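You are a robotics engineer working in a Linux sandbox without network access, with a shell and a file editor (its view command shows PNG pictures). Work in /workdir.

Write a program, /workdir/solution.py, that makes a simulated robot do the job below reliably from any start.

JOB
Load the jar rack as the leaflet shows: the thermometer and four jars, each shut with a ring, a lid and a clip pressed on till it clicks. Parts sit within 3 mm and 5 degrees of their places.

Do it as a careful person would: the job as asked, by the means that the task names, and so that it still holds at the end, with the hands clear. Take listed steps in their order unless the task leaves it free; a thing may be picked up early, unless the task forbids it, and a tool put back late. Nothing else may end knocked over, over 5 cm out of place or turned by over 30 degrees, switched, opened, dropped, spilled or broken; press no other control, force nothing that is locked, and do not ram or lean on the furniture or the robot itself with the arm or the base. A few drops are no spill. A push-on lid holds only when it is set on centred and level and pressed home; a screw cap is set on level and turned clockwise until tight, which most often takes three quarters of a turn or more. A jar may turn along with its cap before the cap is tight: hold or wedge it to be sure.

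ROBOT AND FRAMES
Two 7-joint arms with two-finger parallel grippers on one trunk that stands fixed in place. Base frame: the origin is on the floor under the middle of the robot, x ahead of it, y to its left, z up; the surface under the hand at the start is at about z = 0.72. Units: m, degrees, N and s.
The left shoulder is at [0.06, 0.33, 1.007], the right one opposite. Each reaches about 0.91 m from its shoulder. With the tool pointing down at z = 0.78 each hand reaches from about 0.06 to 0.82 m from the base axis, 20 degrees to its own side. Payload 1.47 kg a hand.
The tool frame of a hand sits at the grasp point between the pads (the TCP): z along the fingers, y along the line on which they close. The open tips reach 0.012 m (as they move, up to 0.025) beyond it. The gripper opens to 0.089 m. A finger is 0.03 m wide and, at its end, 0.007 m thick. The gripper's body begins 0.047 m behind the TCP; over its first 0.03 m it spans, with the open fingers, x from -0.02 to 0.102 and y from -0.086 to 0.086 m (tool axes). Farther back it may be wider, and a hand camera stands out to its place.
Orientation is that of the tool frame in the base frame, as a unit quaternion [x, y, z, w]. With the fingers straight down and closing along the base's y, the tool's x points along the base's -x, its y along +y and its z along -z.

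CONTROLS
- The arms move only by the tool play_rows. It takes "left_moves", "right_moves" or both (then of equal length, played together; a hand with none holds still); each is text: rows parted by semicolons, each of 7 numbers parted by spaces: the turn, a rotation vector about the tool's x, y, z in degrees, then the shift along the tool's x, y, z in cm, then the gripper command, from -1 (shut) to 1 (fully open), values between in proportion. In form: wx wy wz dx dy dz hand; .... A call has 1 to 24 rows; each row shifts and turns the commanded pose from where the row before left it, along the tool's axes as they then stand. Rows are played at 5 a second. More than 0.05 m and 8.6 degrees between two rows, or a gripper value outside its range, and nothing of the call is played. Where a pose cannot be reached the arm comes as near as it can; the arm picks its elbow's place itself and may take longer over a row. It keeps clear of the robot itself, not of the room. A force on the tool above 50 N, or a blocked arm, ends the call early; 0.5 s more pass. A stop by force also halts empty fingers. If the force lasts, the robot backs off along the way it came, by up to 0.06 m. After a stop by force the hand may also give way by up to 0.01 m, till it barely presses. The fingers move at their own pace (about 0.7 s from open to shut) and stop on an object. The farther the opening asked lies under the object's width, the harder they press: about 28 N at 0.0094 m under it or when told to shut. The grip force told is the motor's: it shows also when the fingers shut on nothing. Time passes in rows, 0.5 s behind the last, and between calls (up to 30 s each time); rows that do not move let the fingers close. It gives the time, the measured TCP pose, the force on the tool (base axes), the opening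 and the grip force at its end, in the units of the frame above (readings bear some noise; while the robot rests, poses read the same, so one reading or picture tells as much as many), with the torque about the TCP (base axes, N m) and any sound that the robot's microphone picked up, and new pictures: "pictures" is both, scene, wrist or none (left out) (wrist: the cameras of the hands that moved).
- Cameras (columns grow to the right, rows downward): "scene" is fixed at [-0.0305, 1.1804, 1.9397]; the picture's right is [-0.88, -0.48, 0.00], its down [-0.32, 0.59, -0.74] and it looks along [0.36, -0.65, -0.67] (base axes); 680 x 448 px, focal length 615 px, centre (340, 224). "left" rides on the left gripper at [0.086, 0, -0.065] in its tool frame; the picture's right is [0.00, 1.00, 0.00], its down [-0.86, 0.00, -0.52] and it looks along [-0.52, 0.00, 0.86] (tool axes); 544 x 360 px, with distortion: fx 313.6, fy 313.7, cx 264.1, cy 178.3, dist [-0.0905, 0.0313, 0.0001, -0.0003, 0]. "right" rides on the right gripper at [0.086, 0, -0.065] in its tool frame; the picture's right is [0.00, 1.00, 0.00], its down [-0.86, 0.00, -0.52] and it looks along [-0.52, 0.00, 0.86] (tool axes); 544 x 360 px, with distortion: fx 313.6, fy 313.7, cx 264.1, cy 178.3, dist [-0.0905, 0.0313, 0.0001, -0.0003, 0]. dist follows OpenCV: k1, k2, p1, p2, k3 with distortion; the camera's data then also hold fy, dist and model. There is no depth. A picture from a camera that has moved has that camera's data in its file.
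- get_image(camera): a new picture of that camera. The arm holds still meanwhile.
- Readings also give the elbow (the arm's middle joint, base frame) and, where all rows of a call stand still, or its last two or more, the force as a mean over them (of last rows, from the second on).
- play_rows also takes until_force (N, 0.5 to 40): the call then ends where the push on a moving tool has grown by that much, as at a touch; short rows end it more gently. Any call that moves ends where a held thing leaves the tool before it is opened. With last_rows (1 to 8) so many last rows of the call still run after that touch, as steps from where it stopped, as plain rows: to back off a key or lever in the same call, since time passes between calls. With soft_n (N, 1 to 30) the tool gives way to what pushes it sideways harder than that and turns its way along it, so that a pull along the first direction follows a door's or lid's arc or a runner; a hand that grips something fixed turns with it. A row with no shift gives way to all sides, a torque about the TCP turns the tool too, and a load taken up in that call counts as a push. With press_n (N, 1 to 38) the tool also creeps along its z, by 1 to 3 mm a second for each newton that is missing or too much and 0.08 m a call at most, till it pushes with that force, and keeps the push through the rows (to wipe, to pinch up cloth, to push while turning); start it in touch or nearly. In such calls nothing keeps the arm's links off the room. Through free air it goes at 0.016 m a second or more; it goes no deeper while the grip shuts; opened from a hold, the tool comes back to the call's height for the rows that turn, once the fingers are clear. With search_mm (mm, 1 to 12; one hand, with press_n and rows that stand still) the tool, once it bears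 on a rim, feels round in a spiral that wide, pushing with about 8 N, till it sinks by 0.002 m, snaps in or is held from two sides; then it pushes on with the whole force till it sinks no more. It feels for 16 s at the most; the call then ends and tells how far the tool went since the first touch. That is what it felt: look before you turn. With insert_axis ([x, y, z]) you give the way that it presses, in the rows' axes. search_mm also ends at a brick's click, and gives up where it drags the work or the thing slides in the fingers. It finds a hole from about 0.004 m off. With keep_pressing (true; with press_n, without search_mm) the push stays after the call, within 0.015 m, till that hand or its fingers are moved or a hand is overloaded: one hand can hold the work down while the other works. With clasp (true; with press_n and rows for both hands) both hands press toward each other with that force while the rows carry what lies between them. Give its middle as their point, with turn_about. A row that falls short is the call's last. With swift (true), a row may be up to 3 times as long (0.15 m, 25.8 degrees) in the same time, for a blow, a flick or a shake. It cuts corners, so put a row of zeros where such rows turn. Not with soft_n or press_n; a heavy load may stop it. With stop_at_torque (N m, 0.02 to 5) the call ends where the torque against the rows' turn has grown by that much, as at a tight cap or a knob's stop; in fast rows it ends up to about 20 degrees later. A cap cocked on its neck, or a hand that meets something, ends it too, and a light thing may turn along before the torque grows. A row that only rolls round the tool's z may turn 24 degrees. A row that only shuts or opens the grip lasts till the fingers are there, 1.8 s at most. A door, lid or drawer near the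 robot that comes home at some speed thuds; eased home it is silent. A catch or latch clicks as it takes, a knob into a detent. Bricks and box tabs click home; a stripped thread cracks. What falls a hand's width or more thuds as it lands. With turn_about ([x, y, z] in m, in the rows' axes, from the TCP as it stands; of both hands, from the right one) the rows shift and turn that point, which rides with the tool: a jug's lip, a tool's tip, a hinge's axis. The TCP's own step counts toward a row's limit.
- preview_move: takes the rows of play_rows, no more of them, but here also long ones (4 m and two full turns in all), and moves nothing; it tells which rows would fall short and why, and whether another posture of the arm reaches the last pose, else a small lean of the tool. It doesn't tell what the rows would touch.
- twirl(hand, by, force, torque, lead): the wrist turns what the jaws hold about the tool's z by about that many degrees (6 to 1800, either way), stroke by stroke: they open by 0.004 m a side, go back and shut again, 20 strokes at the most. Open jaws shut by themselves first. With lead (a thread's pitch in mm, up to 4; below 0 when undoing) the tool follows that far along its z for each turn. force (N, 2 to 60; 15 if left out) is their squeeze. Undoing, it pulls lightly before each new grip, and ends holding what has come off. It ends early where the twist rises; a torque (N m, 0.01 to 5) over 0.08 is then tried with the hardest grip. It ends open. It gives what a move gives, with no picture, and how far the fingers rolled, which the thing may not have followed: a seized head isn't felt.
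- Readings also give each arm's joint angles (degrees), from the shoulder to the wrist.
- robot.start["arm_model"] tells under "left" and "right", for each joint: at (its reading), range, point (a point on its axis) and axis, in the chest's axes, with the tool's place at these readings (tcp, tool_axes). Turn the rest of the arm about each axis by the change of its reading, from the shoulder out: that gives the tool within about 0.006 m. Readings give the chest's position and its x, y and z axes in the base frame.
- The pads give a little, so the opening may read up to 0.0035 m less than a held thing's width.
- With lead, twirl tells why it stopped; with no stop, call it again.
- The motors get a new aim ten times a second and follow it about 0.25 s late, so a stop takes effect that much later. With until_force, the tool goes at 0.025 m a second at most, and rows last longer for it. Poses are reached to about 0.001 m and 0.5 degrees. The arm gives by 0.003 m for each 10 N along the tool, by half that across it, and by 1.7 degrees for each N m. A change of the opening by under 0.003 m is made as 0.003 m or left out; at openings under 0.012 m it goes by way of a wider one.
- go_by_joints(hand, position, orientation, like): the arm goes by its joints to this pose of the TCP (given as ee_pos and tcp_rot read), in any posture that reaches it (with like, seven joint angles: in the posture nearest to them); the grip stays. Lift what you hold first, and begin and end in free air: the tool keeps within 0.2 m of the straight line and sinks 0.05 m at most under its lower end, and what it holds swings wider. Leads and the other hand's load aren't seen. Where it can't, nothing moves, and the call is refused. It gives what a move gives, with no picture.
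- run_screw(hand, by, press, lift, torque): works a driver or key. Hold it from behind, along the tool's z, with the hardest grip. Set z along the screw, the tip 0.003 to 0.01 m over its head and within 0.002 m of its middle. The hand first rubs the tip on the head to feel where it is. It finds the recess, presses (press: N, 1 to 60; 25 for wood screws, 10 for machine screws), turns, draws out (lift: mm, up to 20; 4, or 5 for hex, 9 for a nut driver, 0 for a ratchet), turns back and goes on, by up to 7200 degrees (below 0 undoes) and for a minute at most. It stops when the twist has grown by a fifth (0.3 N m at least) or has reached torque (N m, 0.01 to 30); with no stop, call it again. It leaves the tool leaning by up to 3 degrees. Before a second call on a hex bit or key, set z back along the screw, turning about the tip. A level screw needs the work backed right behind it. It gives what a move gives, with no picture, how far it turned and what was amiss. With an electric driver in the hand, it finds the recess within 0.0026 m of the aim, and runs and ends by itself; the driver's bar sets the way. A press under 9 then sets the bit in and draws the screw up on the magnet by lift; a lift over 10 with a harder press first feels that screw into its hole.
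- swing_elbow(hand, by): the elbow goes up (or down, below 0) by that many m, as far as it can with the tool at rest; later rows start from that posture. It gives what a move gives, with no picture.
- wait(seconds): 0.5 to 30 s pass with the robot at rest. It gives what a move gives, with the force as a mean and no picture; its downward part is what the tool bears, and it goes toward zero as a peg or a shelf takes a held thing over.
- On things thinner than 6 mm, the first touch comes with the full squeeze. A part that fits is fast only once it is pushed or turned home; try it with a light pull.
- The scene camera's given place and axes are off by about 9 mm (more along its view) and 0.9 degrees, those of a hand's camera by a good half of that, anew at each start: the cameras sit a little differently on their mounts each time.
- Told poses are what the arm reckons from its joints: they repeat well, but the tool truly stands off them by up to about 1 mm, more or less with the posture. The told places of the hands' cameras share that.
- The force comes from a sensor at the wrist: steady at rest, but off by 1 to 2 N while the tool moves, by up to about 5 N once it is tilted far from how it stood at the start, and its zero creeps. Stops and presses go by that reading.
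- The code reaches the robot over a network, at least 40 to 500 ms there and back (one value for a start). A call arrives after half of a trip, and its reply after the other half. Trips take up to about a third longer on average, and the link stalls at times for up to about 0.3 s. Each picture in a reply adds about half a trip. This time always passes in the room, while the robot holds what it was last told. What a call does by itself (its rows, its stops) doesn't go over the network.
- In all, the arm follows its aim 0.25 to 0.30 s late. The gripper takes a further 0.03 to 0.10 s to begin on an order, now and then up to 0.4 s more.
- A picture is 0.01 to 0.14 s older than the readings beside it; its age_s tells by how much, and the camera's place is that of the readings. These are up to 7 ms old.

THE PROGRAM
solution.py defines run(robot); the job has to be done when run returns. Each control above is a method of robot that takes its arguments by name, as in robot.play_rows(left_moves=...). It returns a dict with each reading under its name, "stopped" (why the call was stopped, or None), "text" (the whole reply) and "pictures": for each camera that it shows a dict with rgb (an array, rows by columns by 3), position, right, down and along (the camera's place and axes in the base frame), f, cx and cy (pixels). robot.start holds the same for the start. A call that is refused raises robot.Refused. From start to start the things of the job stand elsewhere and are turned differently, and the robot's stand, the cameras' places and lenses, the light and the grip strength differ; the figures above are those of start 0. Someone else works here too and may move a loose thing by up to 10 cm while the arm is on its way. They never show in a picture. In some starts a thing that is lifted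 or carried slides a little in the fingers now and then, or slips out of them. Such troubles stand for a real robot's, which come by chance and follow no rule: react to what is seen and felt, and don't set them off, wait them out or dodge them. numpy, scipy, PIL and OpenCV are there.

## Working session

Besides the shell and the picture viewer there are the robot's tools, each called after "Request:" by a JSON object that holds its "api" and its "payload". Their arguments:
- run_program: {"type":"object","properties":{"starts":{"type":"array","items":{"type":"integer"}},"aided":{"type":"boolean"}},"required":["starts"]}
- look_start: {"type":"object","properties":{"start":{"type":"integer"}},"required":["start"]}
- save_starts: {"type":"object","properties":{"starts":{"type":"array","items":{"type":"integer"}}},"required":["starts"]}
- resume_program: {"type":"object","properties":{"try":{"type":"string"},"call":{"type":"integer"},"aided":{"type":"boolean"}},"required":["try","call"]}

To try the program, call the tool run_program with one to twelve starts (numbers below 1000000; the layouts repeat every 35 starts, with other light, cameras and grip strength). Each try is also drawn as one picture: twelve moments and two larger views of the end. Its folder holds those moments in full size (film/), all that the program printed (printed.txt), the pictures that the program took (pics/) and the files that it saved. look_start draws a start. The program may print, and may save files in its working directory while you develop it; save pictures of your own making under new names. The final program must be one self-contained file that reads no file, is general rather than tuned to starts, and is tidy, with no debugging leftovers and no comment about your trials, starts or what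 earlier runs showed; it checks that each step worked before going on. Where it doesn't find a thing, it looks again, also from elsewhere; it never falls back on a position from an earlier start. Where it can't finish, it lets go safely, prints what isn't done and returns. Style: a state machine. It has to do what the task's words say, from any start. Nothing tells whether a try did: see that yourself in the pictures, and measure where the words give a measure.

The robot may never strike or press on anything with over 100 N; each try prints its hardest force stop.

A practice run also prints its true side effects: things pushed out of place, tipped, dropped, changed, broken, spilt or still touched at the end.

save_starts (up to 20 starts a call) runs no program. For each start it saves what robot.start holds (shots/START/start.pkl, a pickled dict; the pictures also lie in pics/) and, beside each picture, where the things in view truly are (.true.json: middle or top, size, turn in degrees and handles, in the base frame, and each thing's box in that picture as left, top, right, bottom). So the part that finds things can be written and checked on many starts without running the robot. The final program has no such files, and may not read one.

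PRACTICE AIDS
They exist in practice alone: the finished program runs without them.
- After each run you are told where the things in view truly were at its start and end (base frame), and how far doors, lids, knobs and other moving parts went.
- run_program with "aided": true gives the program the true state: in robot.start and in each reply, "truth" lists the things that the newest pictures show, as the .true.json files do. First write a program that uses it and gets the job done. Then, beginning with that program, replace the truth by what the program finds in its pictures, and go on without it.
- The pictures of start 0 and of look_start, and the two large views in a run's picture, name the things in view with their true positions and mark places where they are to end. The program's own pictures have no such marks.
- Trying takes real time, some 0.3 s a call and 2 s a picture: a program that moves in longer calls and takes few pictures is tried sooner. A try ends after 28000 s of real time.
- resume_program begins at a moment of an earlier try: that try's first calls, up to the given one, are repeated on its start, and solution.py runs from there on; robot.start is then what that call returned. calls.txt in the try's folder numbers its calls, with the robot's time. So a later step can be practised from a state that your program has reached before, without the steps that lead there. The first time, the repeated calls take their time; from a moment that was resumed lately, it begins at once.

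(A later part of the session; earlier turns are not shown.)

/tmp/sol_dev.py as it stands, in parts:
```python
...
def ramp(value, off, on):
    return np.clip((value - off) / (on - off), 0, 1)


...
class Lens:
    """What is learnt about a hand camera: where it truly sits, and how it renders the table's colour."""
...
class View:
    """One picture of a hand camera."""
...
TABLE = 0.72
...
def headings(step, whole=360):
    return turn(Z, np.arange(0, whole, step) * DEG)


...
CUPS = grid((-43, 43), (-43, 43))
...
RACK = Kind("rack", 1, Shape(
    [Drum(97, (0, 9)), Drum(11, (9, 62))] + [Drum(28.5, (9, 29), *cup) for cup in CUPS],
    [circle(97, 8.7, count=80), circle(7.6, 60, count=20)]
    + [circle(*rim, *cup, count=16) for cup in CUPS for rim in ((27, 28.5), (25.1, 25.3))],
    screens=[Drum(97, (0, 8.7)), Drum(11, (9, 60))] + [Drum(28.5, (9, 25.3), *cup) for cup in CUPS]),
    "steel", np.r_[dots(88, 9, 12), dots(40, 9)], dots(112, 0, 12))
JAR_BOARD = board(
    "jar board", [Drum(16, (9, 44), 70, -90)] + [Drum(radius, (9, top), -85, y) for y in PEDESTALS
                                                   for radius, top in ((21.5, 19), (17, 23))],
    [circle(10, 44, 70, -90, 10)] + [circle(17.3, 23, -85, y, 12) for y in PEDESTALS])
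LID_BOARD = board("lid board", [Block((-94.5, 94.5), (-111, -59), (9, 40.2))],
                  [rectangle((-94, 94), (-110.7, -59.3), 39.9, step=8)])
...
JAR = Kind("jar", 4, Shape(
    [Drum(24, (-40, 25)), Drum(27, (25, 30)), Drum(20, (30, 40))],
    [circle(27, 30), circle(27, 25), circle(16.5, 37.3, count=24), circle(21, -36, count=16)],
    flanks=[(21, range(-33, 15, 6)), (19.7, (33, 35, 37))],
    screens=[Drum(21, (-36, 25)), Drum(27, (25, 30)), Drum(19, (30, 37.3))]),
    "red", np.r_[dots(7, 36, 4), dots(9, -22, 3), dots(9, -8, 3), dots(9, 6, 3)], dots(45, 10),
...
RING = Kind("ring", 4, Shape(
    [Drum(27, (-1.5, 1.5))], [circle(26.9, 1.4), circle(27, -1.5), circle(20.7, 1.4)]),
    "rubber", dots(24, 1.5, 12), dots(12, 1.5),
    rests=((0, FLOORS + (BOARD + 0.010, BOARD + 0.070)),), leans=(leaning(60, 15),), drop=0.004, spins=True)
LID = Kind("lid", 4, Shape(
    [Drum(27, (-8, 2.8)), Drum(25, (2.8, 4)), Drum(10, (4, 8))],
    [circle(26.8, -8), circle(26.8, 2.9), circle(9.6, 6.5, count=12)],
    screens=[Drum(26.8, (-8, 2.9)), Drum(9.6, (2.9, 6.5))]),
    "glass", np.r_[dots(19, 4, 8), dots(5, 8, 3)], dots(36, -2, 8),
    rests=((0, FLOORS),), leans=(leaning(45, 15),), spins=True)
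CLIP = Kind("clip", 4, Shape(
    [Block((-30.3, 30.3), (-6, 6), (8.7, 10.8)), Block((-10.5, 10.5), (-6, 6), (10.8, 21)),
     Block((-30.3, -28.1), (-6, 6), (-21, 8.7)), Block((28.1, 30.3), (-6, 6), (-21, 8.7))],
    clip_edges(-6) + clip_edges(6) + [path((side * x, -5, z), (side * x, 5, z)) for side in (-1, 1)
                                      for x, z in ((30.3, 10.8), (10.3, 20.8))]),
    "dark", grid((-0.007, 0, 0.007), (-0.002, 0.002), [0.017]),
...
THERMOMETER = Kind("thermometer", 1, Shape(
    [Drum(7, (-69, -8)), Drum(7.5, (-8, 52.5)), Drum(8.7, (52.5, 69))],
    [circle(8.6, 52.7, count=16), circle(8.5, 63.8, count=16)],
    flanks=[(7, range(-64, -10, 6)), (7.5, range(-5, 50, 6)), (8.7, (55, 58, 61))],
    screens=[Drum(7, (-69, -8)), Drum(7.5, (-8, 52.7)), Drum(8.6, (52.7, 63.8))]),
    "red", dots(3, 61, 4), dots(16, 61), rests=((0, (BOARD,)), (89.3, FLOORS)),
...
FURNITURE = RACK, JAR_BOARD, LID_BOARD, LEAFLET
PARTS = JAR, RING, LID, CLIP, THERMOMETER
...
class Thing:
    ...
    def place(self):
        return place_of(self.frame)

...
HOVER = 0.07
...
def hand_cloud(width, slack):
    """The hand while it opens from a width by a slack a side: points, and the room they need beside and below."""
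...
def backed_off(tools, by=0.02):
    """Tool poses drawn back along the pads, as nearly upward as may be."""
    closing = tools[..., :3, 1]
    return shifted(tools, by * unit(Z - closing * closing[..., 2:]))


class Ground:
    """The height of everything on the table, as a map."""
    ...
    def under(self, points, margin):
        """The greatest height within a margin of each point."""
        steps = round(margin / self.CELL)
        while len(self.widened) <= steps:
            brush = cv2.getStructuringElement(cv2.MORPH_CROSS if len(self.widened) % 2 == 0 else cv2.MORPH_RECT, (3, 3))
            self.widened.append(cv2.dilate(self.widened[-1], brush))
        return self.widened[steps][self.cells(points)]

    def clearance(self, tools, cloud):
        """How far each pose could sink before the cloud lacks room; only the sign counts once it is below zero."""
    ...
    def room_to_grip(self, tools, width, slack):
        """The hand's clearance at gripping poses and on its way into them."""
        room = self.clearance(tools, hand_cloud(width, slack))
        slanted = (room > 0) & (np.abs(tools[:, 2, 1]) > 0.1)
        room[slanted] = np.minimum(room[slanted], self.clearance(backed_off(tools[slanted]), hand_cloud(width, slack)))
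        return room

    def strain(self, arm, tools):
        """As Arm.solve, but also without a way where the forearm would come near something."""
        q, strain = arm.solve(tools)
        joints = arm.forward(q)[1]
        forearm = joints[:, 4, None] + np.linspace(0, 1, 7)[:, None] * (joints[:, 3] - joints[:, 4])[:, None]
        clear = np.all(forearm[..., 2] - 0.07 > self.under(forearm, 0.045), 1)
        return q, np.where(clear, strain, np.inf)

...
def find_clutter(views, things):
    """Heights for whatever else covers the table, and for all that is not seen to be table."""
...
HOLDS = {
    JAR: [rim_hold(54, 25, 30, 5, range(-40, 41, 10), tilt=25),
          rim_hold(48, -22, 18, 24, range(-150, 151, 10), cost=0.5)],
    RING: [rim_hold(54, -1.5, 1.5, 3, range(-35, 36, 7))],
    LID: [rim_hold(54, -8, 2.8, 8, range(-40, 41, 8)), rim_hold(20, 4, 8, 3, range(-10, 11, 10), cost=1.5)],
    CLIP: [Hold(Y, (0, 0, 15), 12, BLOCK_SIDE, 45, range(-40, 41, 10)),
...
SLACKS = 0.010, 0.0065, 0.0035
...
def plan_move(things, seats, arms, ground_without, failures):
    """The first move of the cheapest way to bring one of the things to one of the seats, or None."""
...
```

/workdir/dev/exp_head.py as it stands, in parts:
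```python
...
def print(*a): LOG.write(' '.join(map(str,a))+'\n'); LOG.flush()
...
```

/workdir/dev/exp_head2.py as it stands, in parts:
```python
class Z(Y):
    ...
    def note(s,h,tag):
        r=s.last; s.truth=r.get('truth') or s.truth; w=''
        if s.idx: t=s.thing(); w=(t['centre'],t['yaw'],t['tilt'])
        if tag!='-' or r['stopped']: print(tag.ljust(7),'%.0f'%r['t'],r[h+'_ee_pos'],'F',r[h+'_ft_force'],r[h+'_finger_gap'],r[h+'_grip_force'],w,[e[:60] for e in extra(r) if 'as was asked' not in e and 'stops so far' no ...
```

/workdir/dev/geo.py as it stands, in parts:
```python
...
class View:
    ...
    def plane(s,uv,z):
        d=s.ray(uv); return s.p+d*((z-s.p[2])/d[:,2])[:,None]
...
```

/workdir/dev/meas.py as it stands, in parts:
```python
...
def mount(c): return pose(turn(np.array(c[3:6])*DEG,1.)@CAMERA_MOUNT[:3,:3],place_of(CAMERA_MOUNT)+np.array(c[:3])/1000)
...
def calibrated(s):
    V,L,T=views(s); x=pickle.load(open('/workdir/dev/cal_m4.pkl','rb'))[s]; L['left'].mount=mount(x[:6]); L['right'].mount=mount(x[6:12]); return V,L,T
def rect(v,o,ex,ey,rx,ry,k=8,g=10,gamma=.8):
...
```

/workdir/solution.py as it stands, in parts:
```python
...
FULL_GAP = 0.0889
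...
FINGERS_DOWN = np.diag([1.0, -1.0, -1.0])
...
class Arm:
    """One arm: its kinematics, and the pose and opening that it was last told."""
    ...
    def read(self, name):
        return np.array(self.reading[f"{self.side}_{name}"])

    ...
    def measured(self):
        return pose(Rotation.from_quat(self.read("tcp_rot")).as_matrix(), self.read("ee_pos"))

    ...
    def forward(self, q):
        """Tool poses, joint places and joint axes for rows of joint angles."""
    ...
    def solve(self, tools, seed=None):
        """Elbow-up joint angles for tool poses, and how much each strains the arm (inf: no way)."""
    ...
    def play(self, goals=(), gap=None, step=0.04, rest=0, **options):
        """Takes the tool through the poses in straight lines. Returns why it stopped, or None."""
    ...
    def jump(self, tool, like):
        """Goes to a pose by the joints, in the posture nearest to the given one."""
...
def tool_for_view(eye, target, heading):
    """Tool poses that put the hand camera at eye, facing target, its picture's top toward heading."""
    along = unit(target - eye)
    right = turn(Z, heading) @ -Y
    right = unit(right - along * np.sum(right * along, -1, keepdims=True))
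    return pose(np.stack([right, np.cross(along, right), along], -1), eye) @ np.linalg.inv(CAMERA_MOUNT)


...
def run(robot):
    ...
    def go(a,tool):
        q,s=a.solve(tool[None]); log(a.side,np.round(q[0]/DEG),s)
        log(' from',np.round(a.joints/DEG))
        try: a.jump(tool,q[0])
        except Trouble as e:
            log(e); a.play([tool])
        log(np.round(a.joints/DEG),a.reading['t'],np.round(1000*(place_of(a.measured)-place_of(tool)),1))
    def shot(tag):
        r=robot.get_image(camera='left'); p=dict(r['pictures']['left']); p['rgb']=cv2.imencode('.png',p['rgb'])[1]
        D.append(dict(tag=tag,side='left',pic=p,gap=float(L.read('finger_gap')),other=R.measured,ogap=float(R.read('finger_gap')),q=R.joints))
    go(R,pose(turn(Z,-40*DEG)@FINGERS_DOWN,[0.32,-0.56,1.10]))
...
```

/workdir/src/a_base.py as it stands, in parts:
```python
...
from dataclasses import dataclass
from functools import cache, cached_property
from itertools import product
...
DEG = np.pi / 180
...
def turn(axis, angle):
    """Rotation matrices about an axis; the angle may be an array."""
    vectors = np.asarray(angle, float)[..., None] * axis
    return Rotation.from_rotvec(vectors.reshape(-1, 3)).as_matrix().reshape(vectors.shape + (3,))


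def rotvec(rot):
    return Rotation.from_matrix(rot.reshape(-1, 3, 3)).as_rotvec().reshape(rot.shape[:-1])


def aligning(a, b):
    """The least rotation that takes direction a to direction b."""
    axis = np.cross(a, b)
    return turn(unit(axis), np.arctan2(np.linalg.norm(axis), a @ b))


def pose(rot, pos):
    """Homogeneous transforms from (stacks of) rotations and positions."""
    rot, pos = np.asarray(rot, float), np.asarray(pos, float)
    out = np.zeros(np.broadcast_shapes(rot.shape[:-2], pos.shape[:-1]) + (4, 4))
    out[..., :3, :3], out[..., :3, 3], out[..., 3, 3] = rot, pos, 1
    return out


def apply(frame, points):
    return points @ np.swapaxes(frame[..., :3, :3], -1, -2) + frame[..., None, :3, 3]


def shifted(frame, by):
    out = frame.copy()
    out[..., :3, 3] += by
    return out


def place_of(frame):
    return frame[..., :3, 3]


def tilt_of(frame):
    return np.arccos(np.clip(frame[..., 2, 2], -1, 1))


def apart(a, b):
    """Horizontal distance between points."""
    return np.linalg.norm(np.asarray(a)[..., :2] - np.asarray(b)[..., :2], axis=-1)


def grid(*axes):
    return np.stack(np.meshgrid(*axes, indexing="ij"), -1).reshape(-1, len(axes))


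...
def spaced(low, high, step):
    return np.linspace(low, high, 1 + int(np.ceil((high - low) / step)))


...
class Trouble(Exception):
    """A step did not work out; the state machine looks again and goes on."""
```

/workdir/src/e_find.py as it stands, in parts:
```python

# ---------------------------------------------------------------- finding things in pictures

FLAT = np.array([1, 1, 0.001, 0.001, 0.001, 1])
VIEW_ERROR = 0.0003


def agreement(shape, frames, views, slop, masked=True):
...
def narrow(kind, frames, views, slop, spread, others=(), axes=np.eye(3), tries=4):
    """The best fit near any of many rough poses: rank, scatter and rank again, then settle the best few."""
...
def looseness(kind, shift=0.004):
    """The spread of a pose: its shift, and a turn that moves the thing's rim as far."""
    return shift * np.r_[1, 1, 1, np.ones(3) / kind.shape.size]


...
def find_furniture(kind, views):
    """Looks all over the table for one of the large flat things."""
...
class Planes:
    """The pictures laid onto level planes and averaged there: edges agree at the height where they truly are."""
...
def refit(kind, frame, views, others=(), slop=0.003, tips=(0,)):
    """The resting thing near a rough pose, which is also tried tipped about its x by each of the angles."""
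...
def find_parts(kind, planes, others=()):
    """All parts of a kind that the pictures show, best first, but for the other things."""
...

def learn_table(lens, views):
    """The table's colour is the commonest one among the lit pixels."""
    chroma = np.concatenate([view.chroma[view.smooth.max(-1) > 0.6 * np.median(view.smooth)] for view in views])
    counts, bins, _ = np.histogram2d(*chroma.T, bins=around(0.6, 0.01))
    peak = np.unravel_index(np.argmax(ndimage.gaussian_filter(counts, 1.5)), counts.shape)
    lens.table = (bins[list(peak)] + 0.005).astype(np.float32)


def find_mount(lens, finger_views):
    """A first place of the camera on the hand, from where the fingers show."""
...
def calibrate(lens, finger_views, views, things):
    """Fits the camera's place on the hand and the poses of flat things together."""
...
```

```bash
cd /workdir; cat > src/g_job.py <<'E'


# ---------------------------------------------------------------- what is where

SEAT_HEIGHTS = {JAR: 0.049, RING: 0.0805, LID: 0.089, CLIP: 0.090, THERMOMETER: 0.078}
TUBE = len(CUPS)


class Bench:
    """What is known of the table: the furniture, the loose parts, and the stack of parts on each seat of the rack."""

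    def __init__(self):
        self.furniture, self.loose, self.stacks = {}, [], [[] for _ in range(TUBE + 1)]
        self.clutter = TABLE + 0.28

    @property
    def things(self):
        return [*self.furniture.values(), *self.loose, *sum(self.stacks, [])]

    def others(self, thing):
        return [other for other in self.things if other is not thing]

    def ground(self, without=None):
        return Ground(self.clutter, self.others(without))

    def missing(self, kind):
        return kind.count - sum(thing.kind is kind for thing in self.things)

    def seat_frame(self, kind, seat):
        """Where a part belongs. The rack's x is kept on the side of its square that lies nearest to the base's y."""
        rack, stack = self.furniture[RACK].frame, self.stacks[seat]
        middle = apply(rack, np.c_[np.r_[CUPS, [[0, 0]]] / 1000, np.zeros(TUBE + 1)])[seat]
        if stack and stack[0].kind is not kind:
            middle = stack[PARTS.index(LID) if kind is CLIP else 0].place
        return pose(rack[:3, :3], (*middle[:2], TABLE + SEAT_HEIGHTS[kind]))

    def open_seats(self, kind):
        level, seats = (0, [TUBE]) if kind is THERMOMETER else (PARTS.index(kind), range(TUBE))
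        return {seat: self.seat_frame(kind, seat) for seat in seats if len(self.stacks[seat]) == level}

    @property
    def due(self):
        """The kind of part whose turn it is."""
        return next((kind for kind in PARTS if self.open_seats(kind)), None)

    def move_rack(self, frame):
        rack = self.furniture[RACK]
        frame = max(frame @ pose(headings(90), 0 * Z), key=lambda option: option[:3, 0] @ rack.frame[:3, 0])
        for thing in sum(self.stacks, []):
            thing.frame = frame @ np.linalg.inv(rack.frame) @ thing.frame
        rack.frame = frame


# ---------------------------------------------------------------- moving and looking

TOUCH = 4.0
SURVEY_SPOTS = (((0.52, 0.33, 1.21), (0.62, 0.28, TABLE), 0), ((0.76, 0.33, 1.20), (0.68, 0.28, TABLE), 0),
                ((0.66, 0.06, 1.20), (0.69, 0.08, TABLE), -15))


class Body:
    """Both arms with their cameras. One works while the other is parked."""

    def __init__(self, robot, bench):
        self.robot, self.bench = robot, bench
        self.arms = [Arm(robot, side) for side in ("left", "right")]
        self.lenses = {arm: Lens() for arm in self.arms}
        self.parked = set()
        self.load = None

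    def park(self, arm):
        if arm not in self.parked:
            self.sweep(arm, pose(turn(Z, arm.outward * 40 * DEG) @ FINGERS_DOWN, (0.32, arm.outward * 0.56, 1.10)))
            self.parked.add(arm)

    def travel(self, arm, goal):
        for other in self.arms:
            if other is not arm:
                self.park(other)
        self.parked.discard(arm)
        self.sweep(arm, goal)

    def sweep(self, arm, goal):
        """Takes the tool to a pose the way its joints would go, but high enough over everything."""
        start, end = arm.joints, arm.solve(goal[None])[0][0]
        count = max(np.abs(end - start).max() / (8 * DEG), np.linalg.norm(place_of(goal - arm.aim)) / 0.03)
        share = np.linspace(0, 1, int(count) + 2)[:, None]
        way, joints, _ = arm.forward(start + share * (end - start))
        way = shifted(way, (1 - share) * place_of(arm.aim - way[0]) + share * place_of(goal - way[-1]))
        way[0], way[-1] = arm.aim, goal
        points = [part[0] for part in hand_cloud(arm.gap, 0.0)]
        points += [apply(self.load.frame, self.load.kind.shape.skin)] if self.load else []
        need = -self.bench.ground().clearance(way, [(np.concatenate(points), 0.02, 0.02)])
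        steps = np.arange(len(way))
        lift = np.maximum(need - 0.02 * np.abs(steps - steps[:, None]), 0).max(1)
        route = list(shifted(way, lift[:, None] * Z))[int(lift[0] < 0.002):] + [goal] * int(lift[-1] > 0)
        self.check(arm.play(route, step=0.048, rest=1))
        droop = joints[-1, 3, 2] - arm.read("elbow")[2]
        if droop > 0.03:
            arm.reading = self.robot.swing_elbow(hand=arm.side, by=float(droop))
        if np.linalg.norm(place_of(arm.measured - goal)) > 0.006 or angle_between(arm.measured, goal) > 3 * DEG:
            arm.jump(goal, end)

    @staticmethod
    def check(stopped):
        if stopped:
            raise Trouble(f"a move was stopped: {stopped}")

    def look(self, arm):
        picture = self.robot.get_image(camera=arm.side)["pictures"][arm.side]
        return View(picture, self.lenses[arm], float(arm.read("finger_gap")))

    def look_at(self, point, distance, count=2, arms=None):
        """Pictures of a point from well apart, by the arm that gets there most easily."""
        heading, bearing, rise = (grid(range(0, 360, 30), range(0, 360, 30), (48, 60, 72, 88)) * DEG).T
        ways = np.c_[np.cos(rise) * np.cos(bearing), np.cos(rise) * np.sin(bearing), np.sin(rise)]
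        tools, ground = tool_for_view(point + distance * ways, point, heading), self.bench.ground()
        sight = point + 0.01 * Z + np.arange(0.05, distance, 0.01)[:, None] * ways[:, None]
        cost = 0.1 * np.sum(ground.under(sight, 0.009) > sight[..., 2], 1) + np.abs(rise - 60 * DEG)
        cost[ground.clearance(tools, [(part[0], 0.02, 0.02) for part in hand_cloud(FULL_GAP, 0.0)]) < 0] = np.inf
        options = {arm: ground.strain(arm, tools) for arm in arms or self.arms}
        arm = min(options, key=lambda arm: np.sort(cost + options[arm][1])[20] + 0.5 * (arm in self.parked))
        (q, strain), views = options[arm], []
        for _ in range(count):
            total = cost + strain + 0.4 * np.abs(q - arm.joints).max(1)
            if not np.isfinite(total.min()):
                break
            self.travel(arm, tools[np.argmin(total)])
            views.append(self.look(arm))
            cost = cost + 4 * ramp(ways @ ways[np.argmin(total)], np.cos(50 * DEG), 1)
        return views

    def lower(self, arm, desired, view, beyond=0.0):
        """Goes down to a pose as seen in the view, and beyond it, till a touch. Returns the height left over it."""
        goal = pose(arm.aim[:3, :3] @ view.tool[:3, :3].T @ desired[:3, :3],
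                    place_of(desired + arm.aim - view.tool))
        entry = backed_off(goal)
        self.check(arm.play([shifted(entry, (arm.aim[2, 3] - entry[2, 3]) * Z)], rest=1))
        sag = arm.aim[2, 3] - arm.measured[2, 3]
        creep = [backed_off(goal, by) for by in spaced(-beyond, 0.006, 0.002)[::-1]]
        arm.play([entry] + creep, step=0.01, until_force=TOUCH)
        return arm.measured[2, 3] + sag - goal[2, 3]

    def rise(self, arm):
        self.check(arm.play([backed_off(arm.aim), shifted(backed_off(arm.aim), (HOVER - 0.02) * Z)], step=0.015, rest=1))

    def opening(self, tool, width, without=None):
        """The widest handy opening of the fingers round a thing."""
        ground = self.bench.ground(without)
        return width + 2 * next((slack for slack in SLACKS if ground.room_to_grip(tool[None], width, slack)[0] > 0),
                                SLACKS[-1])

    @staticmethod
    def pinch_lightly(arm, width):
        """Feels for the opening at which the pads just hold a rubber ring; a harder grip squeezes it out."""
        gap = width - 0.002
        for _ in range(7):
            arm.play(gap=gap, rest=2)
            force = arm.read("grip_force")
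            if 0.3 < force < 0.95:
                return
            arm.play(gap=gap + 0.006)
            gap += (force - 0.6) / 3000 if force > 0.15 else -0.0004
        raise Trouble("no light grip on the ring")

    @staticmethod
    def press(arm):
        """Pushes down harder and harder till something clicks."""
        start, rest = arm.aim, arm.read("ft_force")
        for _ in range(8):
            stopped = arm.play([shifted(arm.aim, -0.004 * Z)], step=0.002)
            clicked = "snap" in arm.reading["text"]
            if clicked or stopped or np.linalg.norm(arm.read("ft_force") - rest) > 36:
                break
        arm.play([shifted(start, (arm.measured[2, 3] - start[2, 3]) * Z)], step=0.005, rest=1)
        return clicked


# ---------------------------------------------------------------- the state machine

class Job:
    """Each state is a method that returns the next one."""
    MOST_TROUBLES, MOST_MOVES, MOST_ROUNDS = 25, 60, 3

    def __init__(self, robot):
        self.bench = Bench()
        self.body = Body(robot, self.bench)
        self.hints, self.failures, self.move = [], [], None
        self.troubles = self.moves = self.rounds = 0

    def run(self):
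        state = self.survey
        while state:
            try:
                state = state()
            except (Trouble, self.body.robot.Refused) as trouble:
                print(f"{state.__name__}: {trouble}")
                self.troubles += 1
                state = self.recover if self.troubles < self.MOST_TROUBLES else self.finish

    def survey(self):
        """Looks over the whole table from high up."""
        body, bench = self.body, self.bench
        aside = 0.04 * self.rounds * np.array([-1, (-1) ** self.rounds, 0])
        self.rounds += 1
        views, close_ups = {arm: [] for arm in body.arms}, {}
        for arm, lens in body.lenses.items():
            mirror = np.array([1, arm.outward, 1])
            for eye, target, heading in SURVEY_SPOTS:
                body.travel(arm, tool_for_view(eye * mirror + aside, target * mirror, heading * arm.outward * DEG))
                views[arm].append(body.look(arm))
            if not bench.furniture:
                arm.play(gap=0.03, rest=2)
                close_ups[arm] = [views[arm][-1], body.look(arm)]
                arm.play(gap=FULL_GAP)
                learn_table(lens, views[arm])
                find_mount(lens, close_ups[arm])
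        high = sum(views.values(), [])
        furniture = {kind: find_furniture(kind, high) for kind in FURNITURE}
        if any(thing.score < kind.sure for kind, thing in furniture.items()):
            return self.survey if self.rounds < self.MOST_ROUNDS else self.finish
        if bench.furniture:
            bench.move_rack(furniture.pop(RACK).frame)
        else:
            rack = furniture[RACK]
            rack.frame = max(rack.frame @ pose(headings(90), 0 * Z), key=lambda option: option[1, 0])
        bench.furniture.update(furniture)
        bench.loose, bench.clutter = [], TABLE + 0.15
        for arm in reversed(close_ups):
            around_rack = body.look_at(bench.furniture[RACK].place, 0.33, 3, [arm])
            calibrate(body.lenses[arm], close_ups[arm], views[arm] + around_rack,
                      [bench.furniture[kind] for kind in (RACK, JAR_BOARD, LID_BOARD)])
        self.sort_out(high)
        return self.search

    def sort_out(self, views):
        """Takes what is plain to see for known, and notes the rest for a closer look."""
        bench, self.hints = self.bench, []
        for kind in PARTS:
            if bench.missing(kind):
                planes = Planes(views, (0.62, 0), (0.33, 0.66))
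                for thing in find_parts(kind, planes, bench.things)[:2 * kind.count + 1]:
                    if kind.spins and tilt_of(thing.frame) < 0.01 and thing.score > 0.5 and bench.missing(kind):
                        bench.loose.append(thing)
                    else:
                        self.hints.append(thing)
        bench.clutter = find_clutter(views, bench.things + self.hints)

    def search(self):
        """Takes a close look at the next place where a missing part may be."""
        bench = self.bench
        self.hints = [hint for hint in self.hints if bench.missing(hint.kind) and all(
            np.linalg.norm(hint.place - thing.place) > 0.02 or not hint.score for thing in bench.loose)]
        if not self.hints:
            return self.choose
        hint = self.hints.pop(0)
        views = self.body.look_at(hint.place, 0.19 if hint.score else 0.27)
        if not views:
            return self.search
        planes = Planes(views, hint.place, (0.03, 0.03) if hint.score else (0.15, 0.15))
        found = find_parts(hint.kind, planes, bench.things)
        if not hint.score:
            self.hints[:0] = found[:2]
        elif found:
            thing = refit(hint.kind, found[0].frame, views, bench.things, tips=[0] if hint.kind.spins else TIPS)
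            if thing.score > hint.kind.sure * (1.3 if self.rounds == 1 else 1):
                bench.loose.append(thing)
        return self.search

    def choose(self):
        """Picks the next part, its grip and where it goes."""
        bench = self.bench
        kind = bench.due
        if kind is None:
            return self.review
        things = [thing for thing in bench.loose if thing.kind is kind]
        self.move = things and plan_move(things, bench.open_seats(kind), self.body.arms, bench.ground, self.failures)
        self.moves += 1
        if self.move and self.moves < self.MOST_MOVES:
            return self.grasp
        return self.survey if self.rounds < self.MOST_ROUNDS else self.finish

    def lose(self, place, kind):
        self.hints.insert(0, Thing(kind, pose(np.eye(3), place)))

    def grasp(self):
        """Looks at the part from just above, goes down round it and lifts it."""
        body, bench, move = self.body, self.bench, self.move
        arm, thing, kind, width = move.arm, move.thing, move.thing.kind, move.hold.width / 1000
        body.travel(arm, shifted(backed_off(move.source @ move.grip), (HOVER - 0.02) * Z))
        view = body.look(arm)
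        seen = narrow(kind, move.source[None], [view], 0.004, FLAT * looseness(kind), bench.others(thing))
        source = spun_like(seen, move.source)
        if seen.score < 0.8 * kind.sure or apart(seen.place, thing.place) > 0.006:
            bench.loose.remove(thing)
            self.lose(thing.place, kind)
            return self.search
        thing.frame, move.source = source, source
        arm.play(gap=body.opening(source @ move.grip, width, thing))
        self.failures.append(source @ move.grip)
        bench.loose.remove(thing)
        self.lose(thing.place, kind)
        if body.lower(arm, source @ move.grip, view) > 0.003:
            raise Trouble(f"the fingers met something on their way down to the {kind.name}")
        if kind is RING:
            body.pinch_lightly(arm, width)
        else:
            arm.play(gap=max(width - 0.0095, 0), rest=2)
        if not -0.006 < arm.read("finger_gap") - width < 0.004:
            raise Trouble(f"the fingers did not close on the {kind.name}")
        body.load = Thing(kind, np.linalg.inv(move.grip))
        body.rise(arm)
        self.failures.pop()
        return self.carry

    def carry(self):
        """Brings the part over its place, and measures both there till the way down is known."""
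        body, move = self.body, self.move
        arm, kind = move.arm, move.thing.kind
        tool = move.target @ move.grip
        for _ in range(4):
            hover = shifted(backed_off(tool), (HOVER - 0.02) * Z)
            body.travel(arm, hover)
            view = body.look(arm)
            self.hints[0].frame = shifted(self.hints[0].frame, 0)
            body.load = measure_load(body.load, view)
            if move.seat is not None:
                self.measure_seat(move.seat, view)
                seat = self.bench.seat_frame(kind, move.seat)
                move.target = max(seat @ pose(headings(180), 0 * Z), key=lambda option: option[:3, 0] @ move.target[:3, 0])
            former, tool = tool, tool_for_load(body.load, shifted(move.target, kind.drop * Z), tool)
            if apart(place_of(tool), place_of(former)) < 0.005 and angle_between(tool, former) < 4 * DEG:
                return partial(self.put, tool, view)
        raise Trouble(f"the {kind.name} keeps shifting in the fingers")

    def measure_seat(self, seat, view):
        bench, load = self.bench, self.body.load
        held = [Thing(load.kind, view.tool @ load.frame)]
        rack = bench.furniture[RACK]
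        seen = narrow(RACK, rack.frame[None], [view], 0.004, FLAT * looseness(RACK), bench.others(rack) + held)
        if seen.score > 0.5 * RACK.sure:
            bench.move_rack(seen.frame)
        elif not bench.stacks[seat]:
            raise Trouble("the rack is not where it was")
        for thing in bench.stacks[seat][-2 if load.kind is LID else -1:]:
            seen = narrow(thing.kind, thing.frame[None], [view], 0.003, FLAT * looseness(thing.kind),
                          bench.others(thing) + held)
            if seen.score < 0.5 * thing.kind.sure or apart(seen.place, thing.place) > 0.005:
                raise Trouble(f"the {thing.kind.name} is not on its seat")
            thing.frame = seen.frame

    def put(self, tool, view):
        """Sets the part down till it bears, presses a clip home, and lets go."""
        body, move = self.body, self.move
        arm, kind = move.arm, move.thing.kind
        left = body.lower(arm, tool, view, beyond=0.0 if kind.drop else 0.006)
        if left > (0.005 if kind is CLIP else 0.003):
            body.rise(arm)
            raise Trouble(f"the {kind.name} stopped {1000 * left:.0f} mm short of its place")
        if kind is CLIP and move.seat is not None and not body.press(arm):
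            body.rise(arm)
            raise Trouble("the clip did not click")
        self.hints.pop(0)
        self.let_go(move.target)
        return self.verify

    def let_go(self, frame):
        body, move = self.body, self.move
        body.load = None
        move.arm.play(gap=body.opening(move.arm.aim, move.hold.width / 1000), rest=1)
        body.rise(move.arm)
        move.arm.play(gap=FULL_GAP, rest=1)

    def verify(self):
        """Looks whether the part lies as it was set down."""
        bench, move = self.bench, self.move
        kind, view = move.thing.kind, self.body.look(move.arm)
        thing = lies_at(kind, move.target, [view], bench.things, 0.01 if move.seat is None else 0.003)
        if not thing:
            self.lose(place_of(move.target), kind)
            raise Trouble(f"the {kind.name} does not lie as it should")
        (bench.loose if move.seat is None else bench.stacks[move.seat]).append(thing)
        return self.choose

    def recover(self):
        """Sets down what the hand holds, and gets clear."""
        body, move = self.body, self.move
        if body.load:
            tool = tool_for_load(body.load, move.source, move.source @ move.grip)
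            body.travel(move.arm, shifted(backed_off(tool), (HOVER - 0.02) * Z))
            body.lower(move.arm, tool, body.look(move.arm), beyond=0.004)
            self.let_go(move.source)
        for arm in body.arms:
            if arm.gap < FULL_GAP:
                arm.play(gap=body.opening(arm.aim, move.hold.width / 1000), rest=1)
                body.rise(arm)
                arm.play(gap=FULL_GAP, rest=1)
        return self.search if self.bench.furniture else self.survey

    def review(self):
        return self.finish

    def finish(self):
        for arm in self.body.arms:
            self.body.park(arm)
        undone = [kind.name for kind in PARTS if sum(thing.kind is kind for thing in sum(self.bench.stacks, [])) < kind.count]
        print(f"Not done: {', '.join(undone)}." if undone else "The rack is loaded.")


def run(robot):
    Job(robot).run()
E
python - <<'E'
p='/workdir/src/a_base.py'; s=open(p).read()
s=s.replace("from functools import cache, cached_property","from functools import cache, cached_property, partial")
s=s.replace('''def apart(a, b):''','''def angle_between(a, b):
    return np.linalg.norm(rotvec(a[:3, :3].T @ b[:3, :3]))


def apart(a, b):''')
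open(p,'w').write(s)
p='/workdir/src/e_find.py'; s=open(p).read()
s=s.replace("VIEW_ERROR = 0.0003\n","VIEW_ERROR = 0.0003\nTIPS = np.array([0, -12, 12, -24, 24]) * DEG\n")
s=s.replace('''def learn_table(''','''def spun_like(thing, frame):
    """The thing's pose; if it is round, spun about its axis to be most like the frame."""
    if not thing.kind.spins:
        return thing.frame
    return pose(aligning(frame[:3, 2], thing.frame[:3, 2]) @ frame[:3, :3], thing.place)


def lies_at(kind, frame, views, others, tolerance):
    """The thing, if the pictures show it within a tolerance of a pose, and no lean or lift fits them better."""
    firm = narrow(kind, frame[None], views, 0.003, FLAT * looseness(kind), others)
    free = narrow(kind, frame[None], views, 0.004, looseness(kind), others)
    awry = free.frame[:3, 2] @ frame[:3, 2] < np.cos(5 * DEG) or abs(free.place[2] - frame[2, 3]) > 0.003
    if (firm.score > 0.7 * kind.sure and not (awry and free.score > 1.15 * firm.score)
            and apart(firm.place, place_of(frame)) < tolerance
            and angle_between(spun_like(firm, frame), frame) < tolerance / 0.035):
        return firm
    return None


def measure_load(load, view):
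    """Where a held thing is in the tool's frame: the pads leave it free to slide and to turn in their plane."""
    kind, frame, axes = load.kind, view.tool @ load.frame, view.tool[:3, :3]
    slid, turned = (narrow(kind, frame[None], [view], slop, looseness(kind) * freedom, axes=axes) for slop, freedom in (
        (0.003, (1, 0.1, 1, 0.001, 0.001, 0.001)), (0.006, (1, 0.1, 1, 0.1, 1, 0.1))))
    best = turned if turned.score > (1.1 if kind.spins else 1.0) * slid.score else slid
    if best.score < 0.6 * kind.sure:
        raise Trouble(f"the {kind.name} is not in the hand")
    return Thing(kind, np.linalg.inv(view.tool) @ spun_like(best, frame), best.score)


def tool_for_load(load, target, like):
    """The tool's pose that brings a held thing to a target; of many such poses, the one most like the given."""
    return spun_like(Thing(load.kind, target), like @ load.frame) @ np.linalg.inv(load.frame)


def learn_table(''')
open(p,'w').write(s)
E
cat > dev/wrap.py <<'E'


# ======== dev wrapper (not part of the final program)
import pickle, time as _time, traceback
_LOG = open('log.txt', 'w'); _S = dict(n=0, t=0.0, truth=[], job=None, depth=0, cpu=_time.process_time())
_NAMES = {'jar rack': 'rack', 'cherry jar': 'jar', 'rubber sealing ring': 'ring', 'glass jar lid': 'lid', 'preserving thermometer': 'thermometer', 'spring clip': 'clip'}
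np.set_printoptions(precision=1, suppress=True, linewidth=200)
def _log(*a): _LOG.write(' '.join(map(str, a)) + '\n'); _LOG.flush()
def _desc(t):
    if t is None: return 'None'
    s = '%s %.2f (%.1f %.1f %.1f) t%.1f' % (t.kind.name[:5], t.score, *(1000 * t.place), tilt_of(t.frame) / DEG)
    if not t.kind.spins: s += ' y%.1f' % (np.arctan2(t.frame[1, 0], t.frame[0, 0]) / DEG)
    tr = [x for x in _S['truth'] if _NAMES.get(x['name']) == t.kind.name and apart(x['centre'], t.place) < .02 and abs(x['centre'][2] - t.place[2]) < .04]
    if tr: s += ' ERR %s t%s y%s' % (1000 * (t.place - tr[0]['centre']), tr[0]['tilt'], tr[0]['yaw'])
    return s
def _wrapfit(name):
    f = globals()[name]
    def g(*a, **k):
        _S['depth'] += name in ('refit', 'find_parts', 'find_furniture')
        try: r = f(*a, **k)
        finally: _S['depth'] -= name in ('refit', 'find_parts', 'find_furniture')
        if _S['depth'] == 0:
            for t in (r[:6] if isinstance(r, list) else [r]):
                _log('    ', name, _desc(t)); _S.setdefault('fits', []).append((_S.get('pic'), name, t.kind.name, t.frame.copy(), t.score))
        return r
    globals()[name] = g
for _n in ('narrow', 'refit', 'find_parts', 'find_furniture'): _wrapfit(_n)
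class _Spy:
    def __init__(s, r): s.r = r; s.start = r.start; s.Refused = r.Refused
    def __getattr__(s, name):
        def g(**k):
            _S['n'] += 1
            try: r = getattr(s.r, name)(**k)
            except s.r.Refused as e: _log('  REFUSED', name, e); raise
            _S['t'] = r.get('t', _S['t'])
            if r.get('truth'): _S['truth'] = r['truth']
            if name == 'get_image':
                p = dict(r['pictures'][k['camera']]); _S['pic'] = _S['n']; cv2.imwrite('v%04d.jpg' % _S['n'], p.pop('rgb')[..., ::-1], [1, 95])
                j = _S['job']; arm = [a for a in j.body.arms if a.side == k['camera']][0]; l = j.body.lenses[arm]
                _S.setdefault('pics', {})[_S['n']] = dict(pic=p, side=arm.side, gap=float(arm.read('finger_gap')), mount=l.mount.copy(), table=l.table, truth=r.get('truth'), aim=arm.aim.copy(), things=[(t.kind.name, t.frame.copy()) for t in j.bench.things], load=j.body.load and (j.body.load.kind.name, j.body.load.frame))
                _log('  #%d look %s' % (_S['n'], arm.side), np.round(arm.joints / DEG).astype(int))
            else:
                side = k.get('hand') or ('left' if 'left_moves' in k else 'right')
                notes = [l for l in r['text'].split('\n') if any(w in l for w in ('heard', 'short', 'left the', 'slid', 'slip'))]
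                mv = k.get(side + '_moves', '')
                if name != 'play_rows' or r['stopped'] or notes or 'until_force' in k or _S.get('loud') or float(r[side + '_grip_force']) > .25 and mv.count(';') < 3:
                    _log('  #%d %s %s' % (_S['n'], name, k.get('by', '')), 1000 * np.array(r[side + '_ee_pos']), 'F', np.array(r[side + '_ft_force']), 'gap %.1f/%.2f %.2fN' % (1000 * r[side + '_finger_gap'], (float(mv.split()[-1]) + 1) * 44.45 if mv else 0, r[side + '_grip_force']), (r['stopped'] or '')[:60], *[n[:90] for n in notes])
            return r
        return g
def _wrapstate(name):
    f = getattr(Job, name)
    def g(self, *a):
        _S['job'] = self
        _log('%s #%d t=%.0f cpu=%.0f' % (name.upper(), _S['n'], _S['t'], _time.process_time() - _S['cpu']))
        try: r = f(self, *a)
        except Trouble as e: _log('  TROUBLE', e); raise
        finally: pickle.dump(dict(pics=_S.get('pics'), fits=_S.get('fits')), open('dev.pkl', 'wb'))
        m = self.move
        if name == 'choose' and m:
            tl = lambda f: round(np.arccos(np.clip(-(f @ m.grip)[2, 2], -1, 1)) / DEG * np.sign((f @ m.grip)[2, 0] + 1e-6))
            _log('  MOVE', _desc(m.thing), m.arm.side, 'hold', HOLDS[m.thing.kind].index(m.hold), '%d>%d' % (tl(m.source), tl(m.target)), 'seat', m.seat, 1000 * place_of(m.target), 't%.0f' % (tilt_of(m.target) / DEG), 'held', 1000 * place_of(np.linalg.inv(m.grip)), 'cost %.1f' % m.cost)
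        return r
    g.__name__ = name; setattr(Job, name, g)
for _n in _STATES: _wrapstate(_n)
_ml = measure_load
def measure_load(load, view):
    r = _ml(load, view); _log('    load', 1000 * r.place, 'change', 1000 * (r.place - load.place), rotvec(r.frame[:3, :3] @ load.frame[:3, :3].T) / DEG); return r
_lower = Body.lower
def _lo(self, *a, **k):
    r = _lower(self, *a, **k); _log('    left', np.round(1000 * r, 1)); return r
Body.lower = _lo
def run(robot):
    try: Job(_Spy(robot)).run()
    except Exception: _log(traceback.format_exc()); print(traceback.format_exc()[-600:])
    _log('END t=%.0f' % _S['t'])
E
cat > dev/mk.py <<'E'
# mk.py [final] : builds solution.py
import sys,glob,re
src=''.join(open(p).read() for p in sorted(glob.glob('/workdir/src/[a-z]_*.py')))
if sys.argv[1:2]!=['final']:
    job=src[src.index('class Job'):]
    states=sorted(set(re.findall(r'(?:return|else|=|partial\() ?self\.(\w+)(?=[ ,\n])',job))&set(re.findall(r'def (\w+)',job)))
    src+='\n_STATES = %r\n'%states+open('/workdir/dev/wrap.py').read()
    for extra in sys.argv[1:]: src+=open('/workdir/dev/'+extra).read()
    print(states)
open('/workdir/solution.py','w').write(src); compile(src,'s','exec')
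E
sed -i 's/print(f"{state.__name__}: {trouble}")/print(f"Trouble: {trouble}.")/' src/g_job.py
python dev/mk.py; python -c "
import os; os.chdir('/tmp'); exec(open('/workdir/solution.py').read())"
```

```text
['carry', 'choose', 'finish', 'grasp', 'put', 'recover', 'review', 'search', 'survey', 'verify']
```

```bash
cd /workdir; wc -l src/*.py dev/*.py
```

```text
   100 src/a_base.py
   131 src/b_arm.py
   276 src/c_view.py
   145 src/d_kinds.py
   323 src/e_find.py
   268 src/f_plan.py
   411 src/g_job.py
    50 dev/collect1.py
    32 dev/collect2.py
     6 dev/data.py
    39 dev/exp_head.py
     9 dev/exp_head2.py
    72 dev/geo.py
    45 dev/kin0.py
    42 dev/lib0.py
    18 dev/m1.py
    13 dev/m10.py
    13 dev/m2.py
     8 dev/m3.py
    35 dev/m4.py
    17 dev/m5.py
    28 dev/m6.py
    14 dev/m7.py
    18 dev/m8.py
    39 dev/m9.py
    56 dev/meas.py
    10 dev/mk.py
     6 dev/off.py
    38 dev/pv.py
    17 dev/sheet.py
    17 dev/t1.py
    22 dev/t10.py
     9 dev/t11.py
    13 dev/t12.py
    13 dev/t13.py
     8 dev/t2.py
    12 dev/t3.py
    11 dev/t4.py
    14 dev/t5.py
     9 dev/t6.py
    15 dev/t7.py
     7 dev/t8.py
    13 dev/t9.py
    14 dev/truths.py
    75 dev/wrap.py
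  2531 total
```

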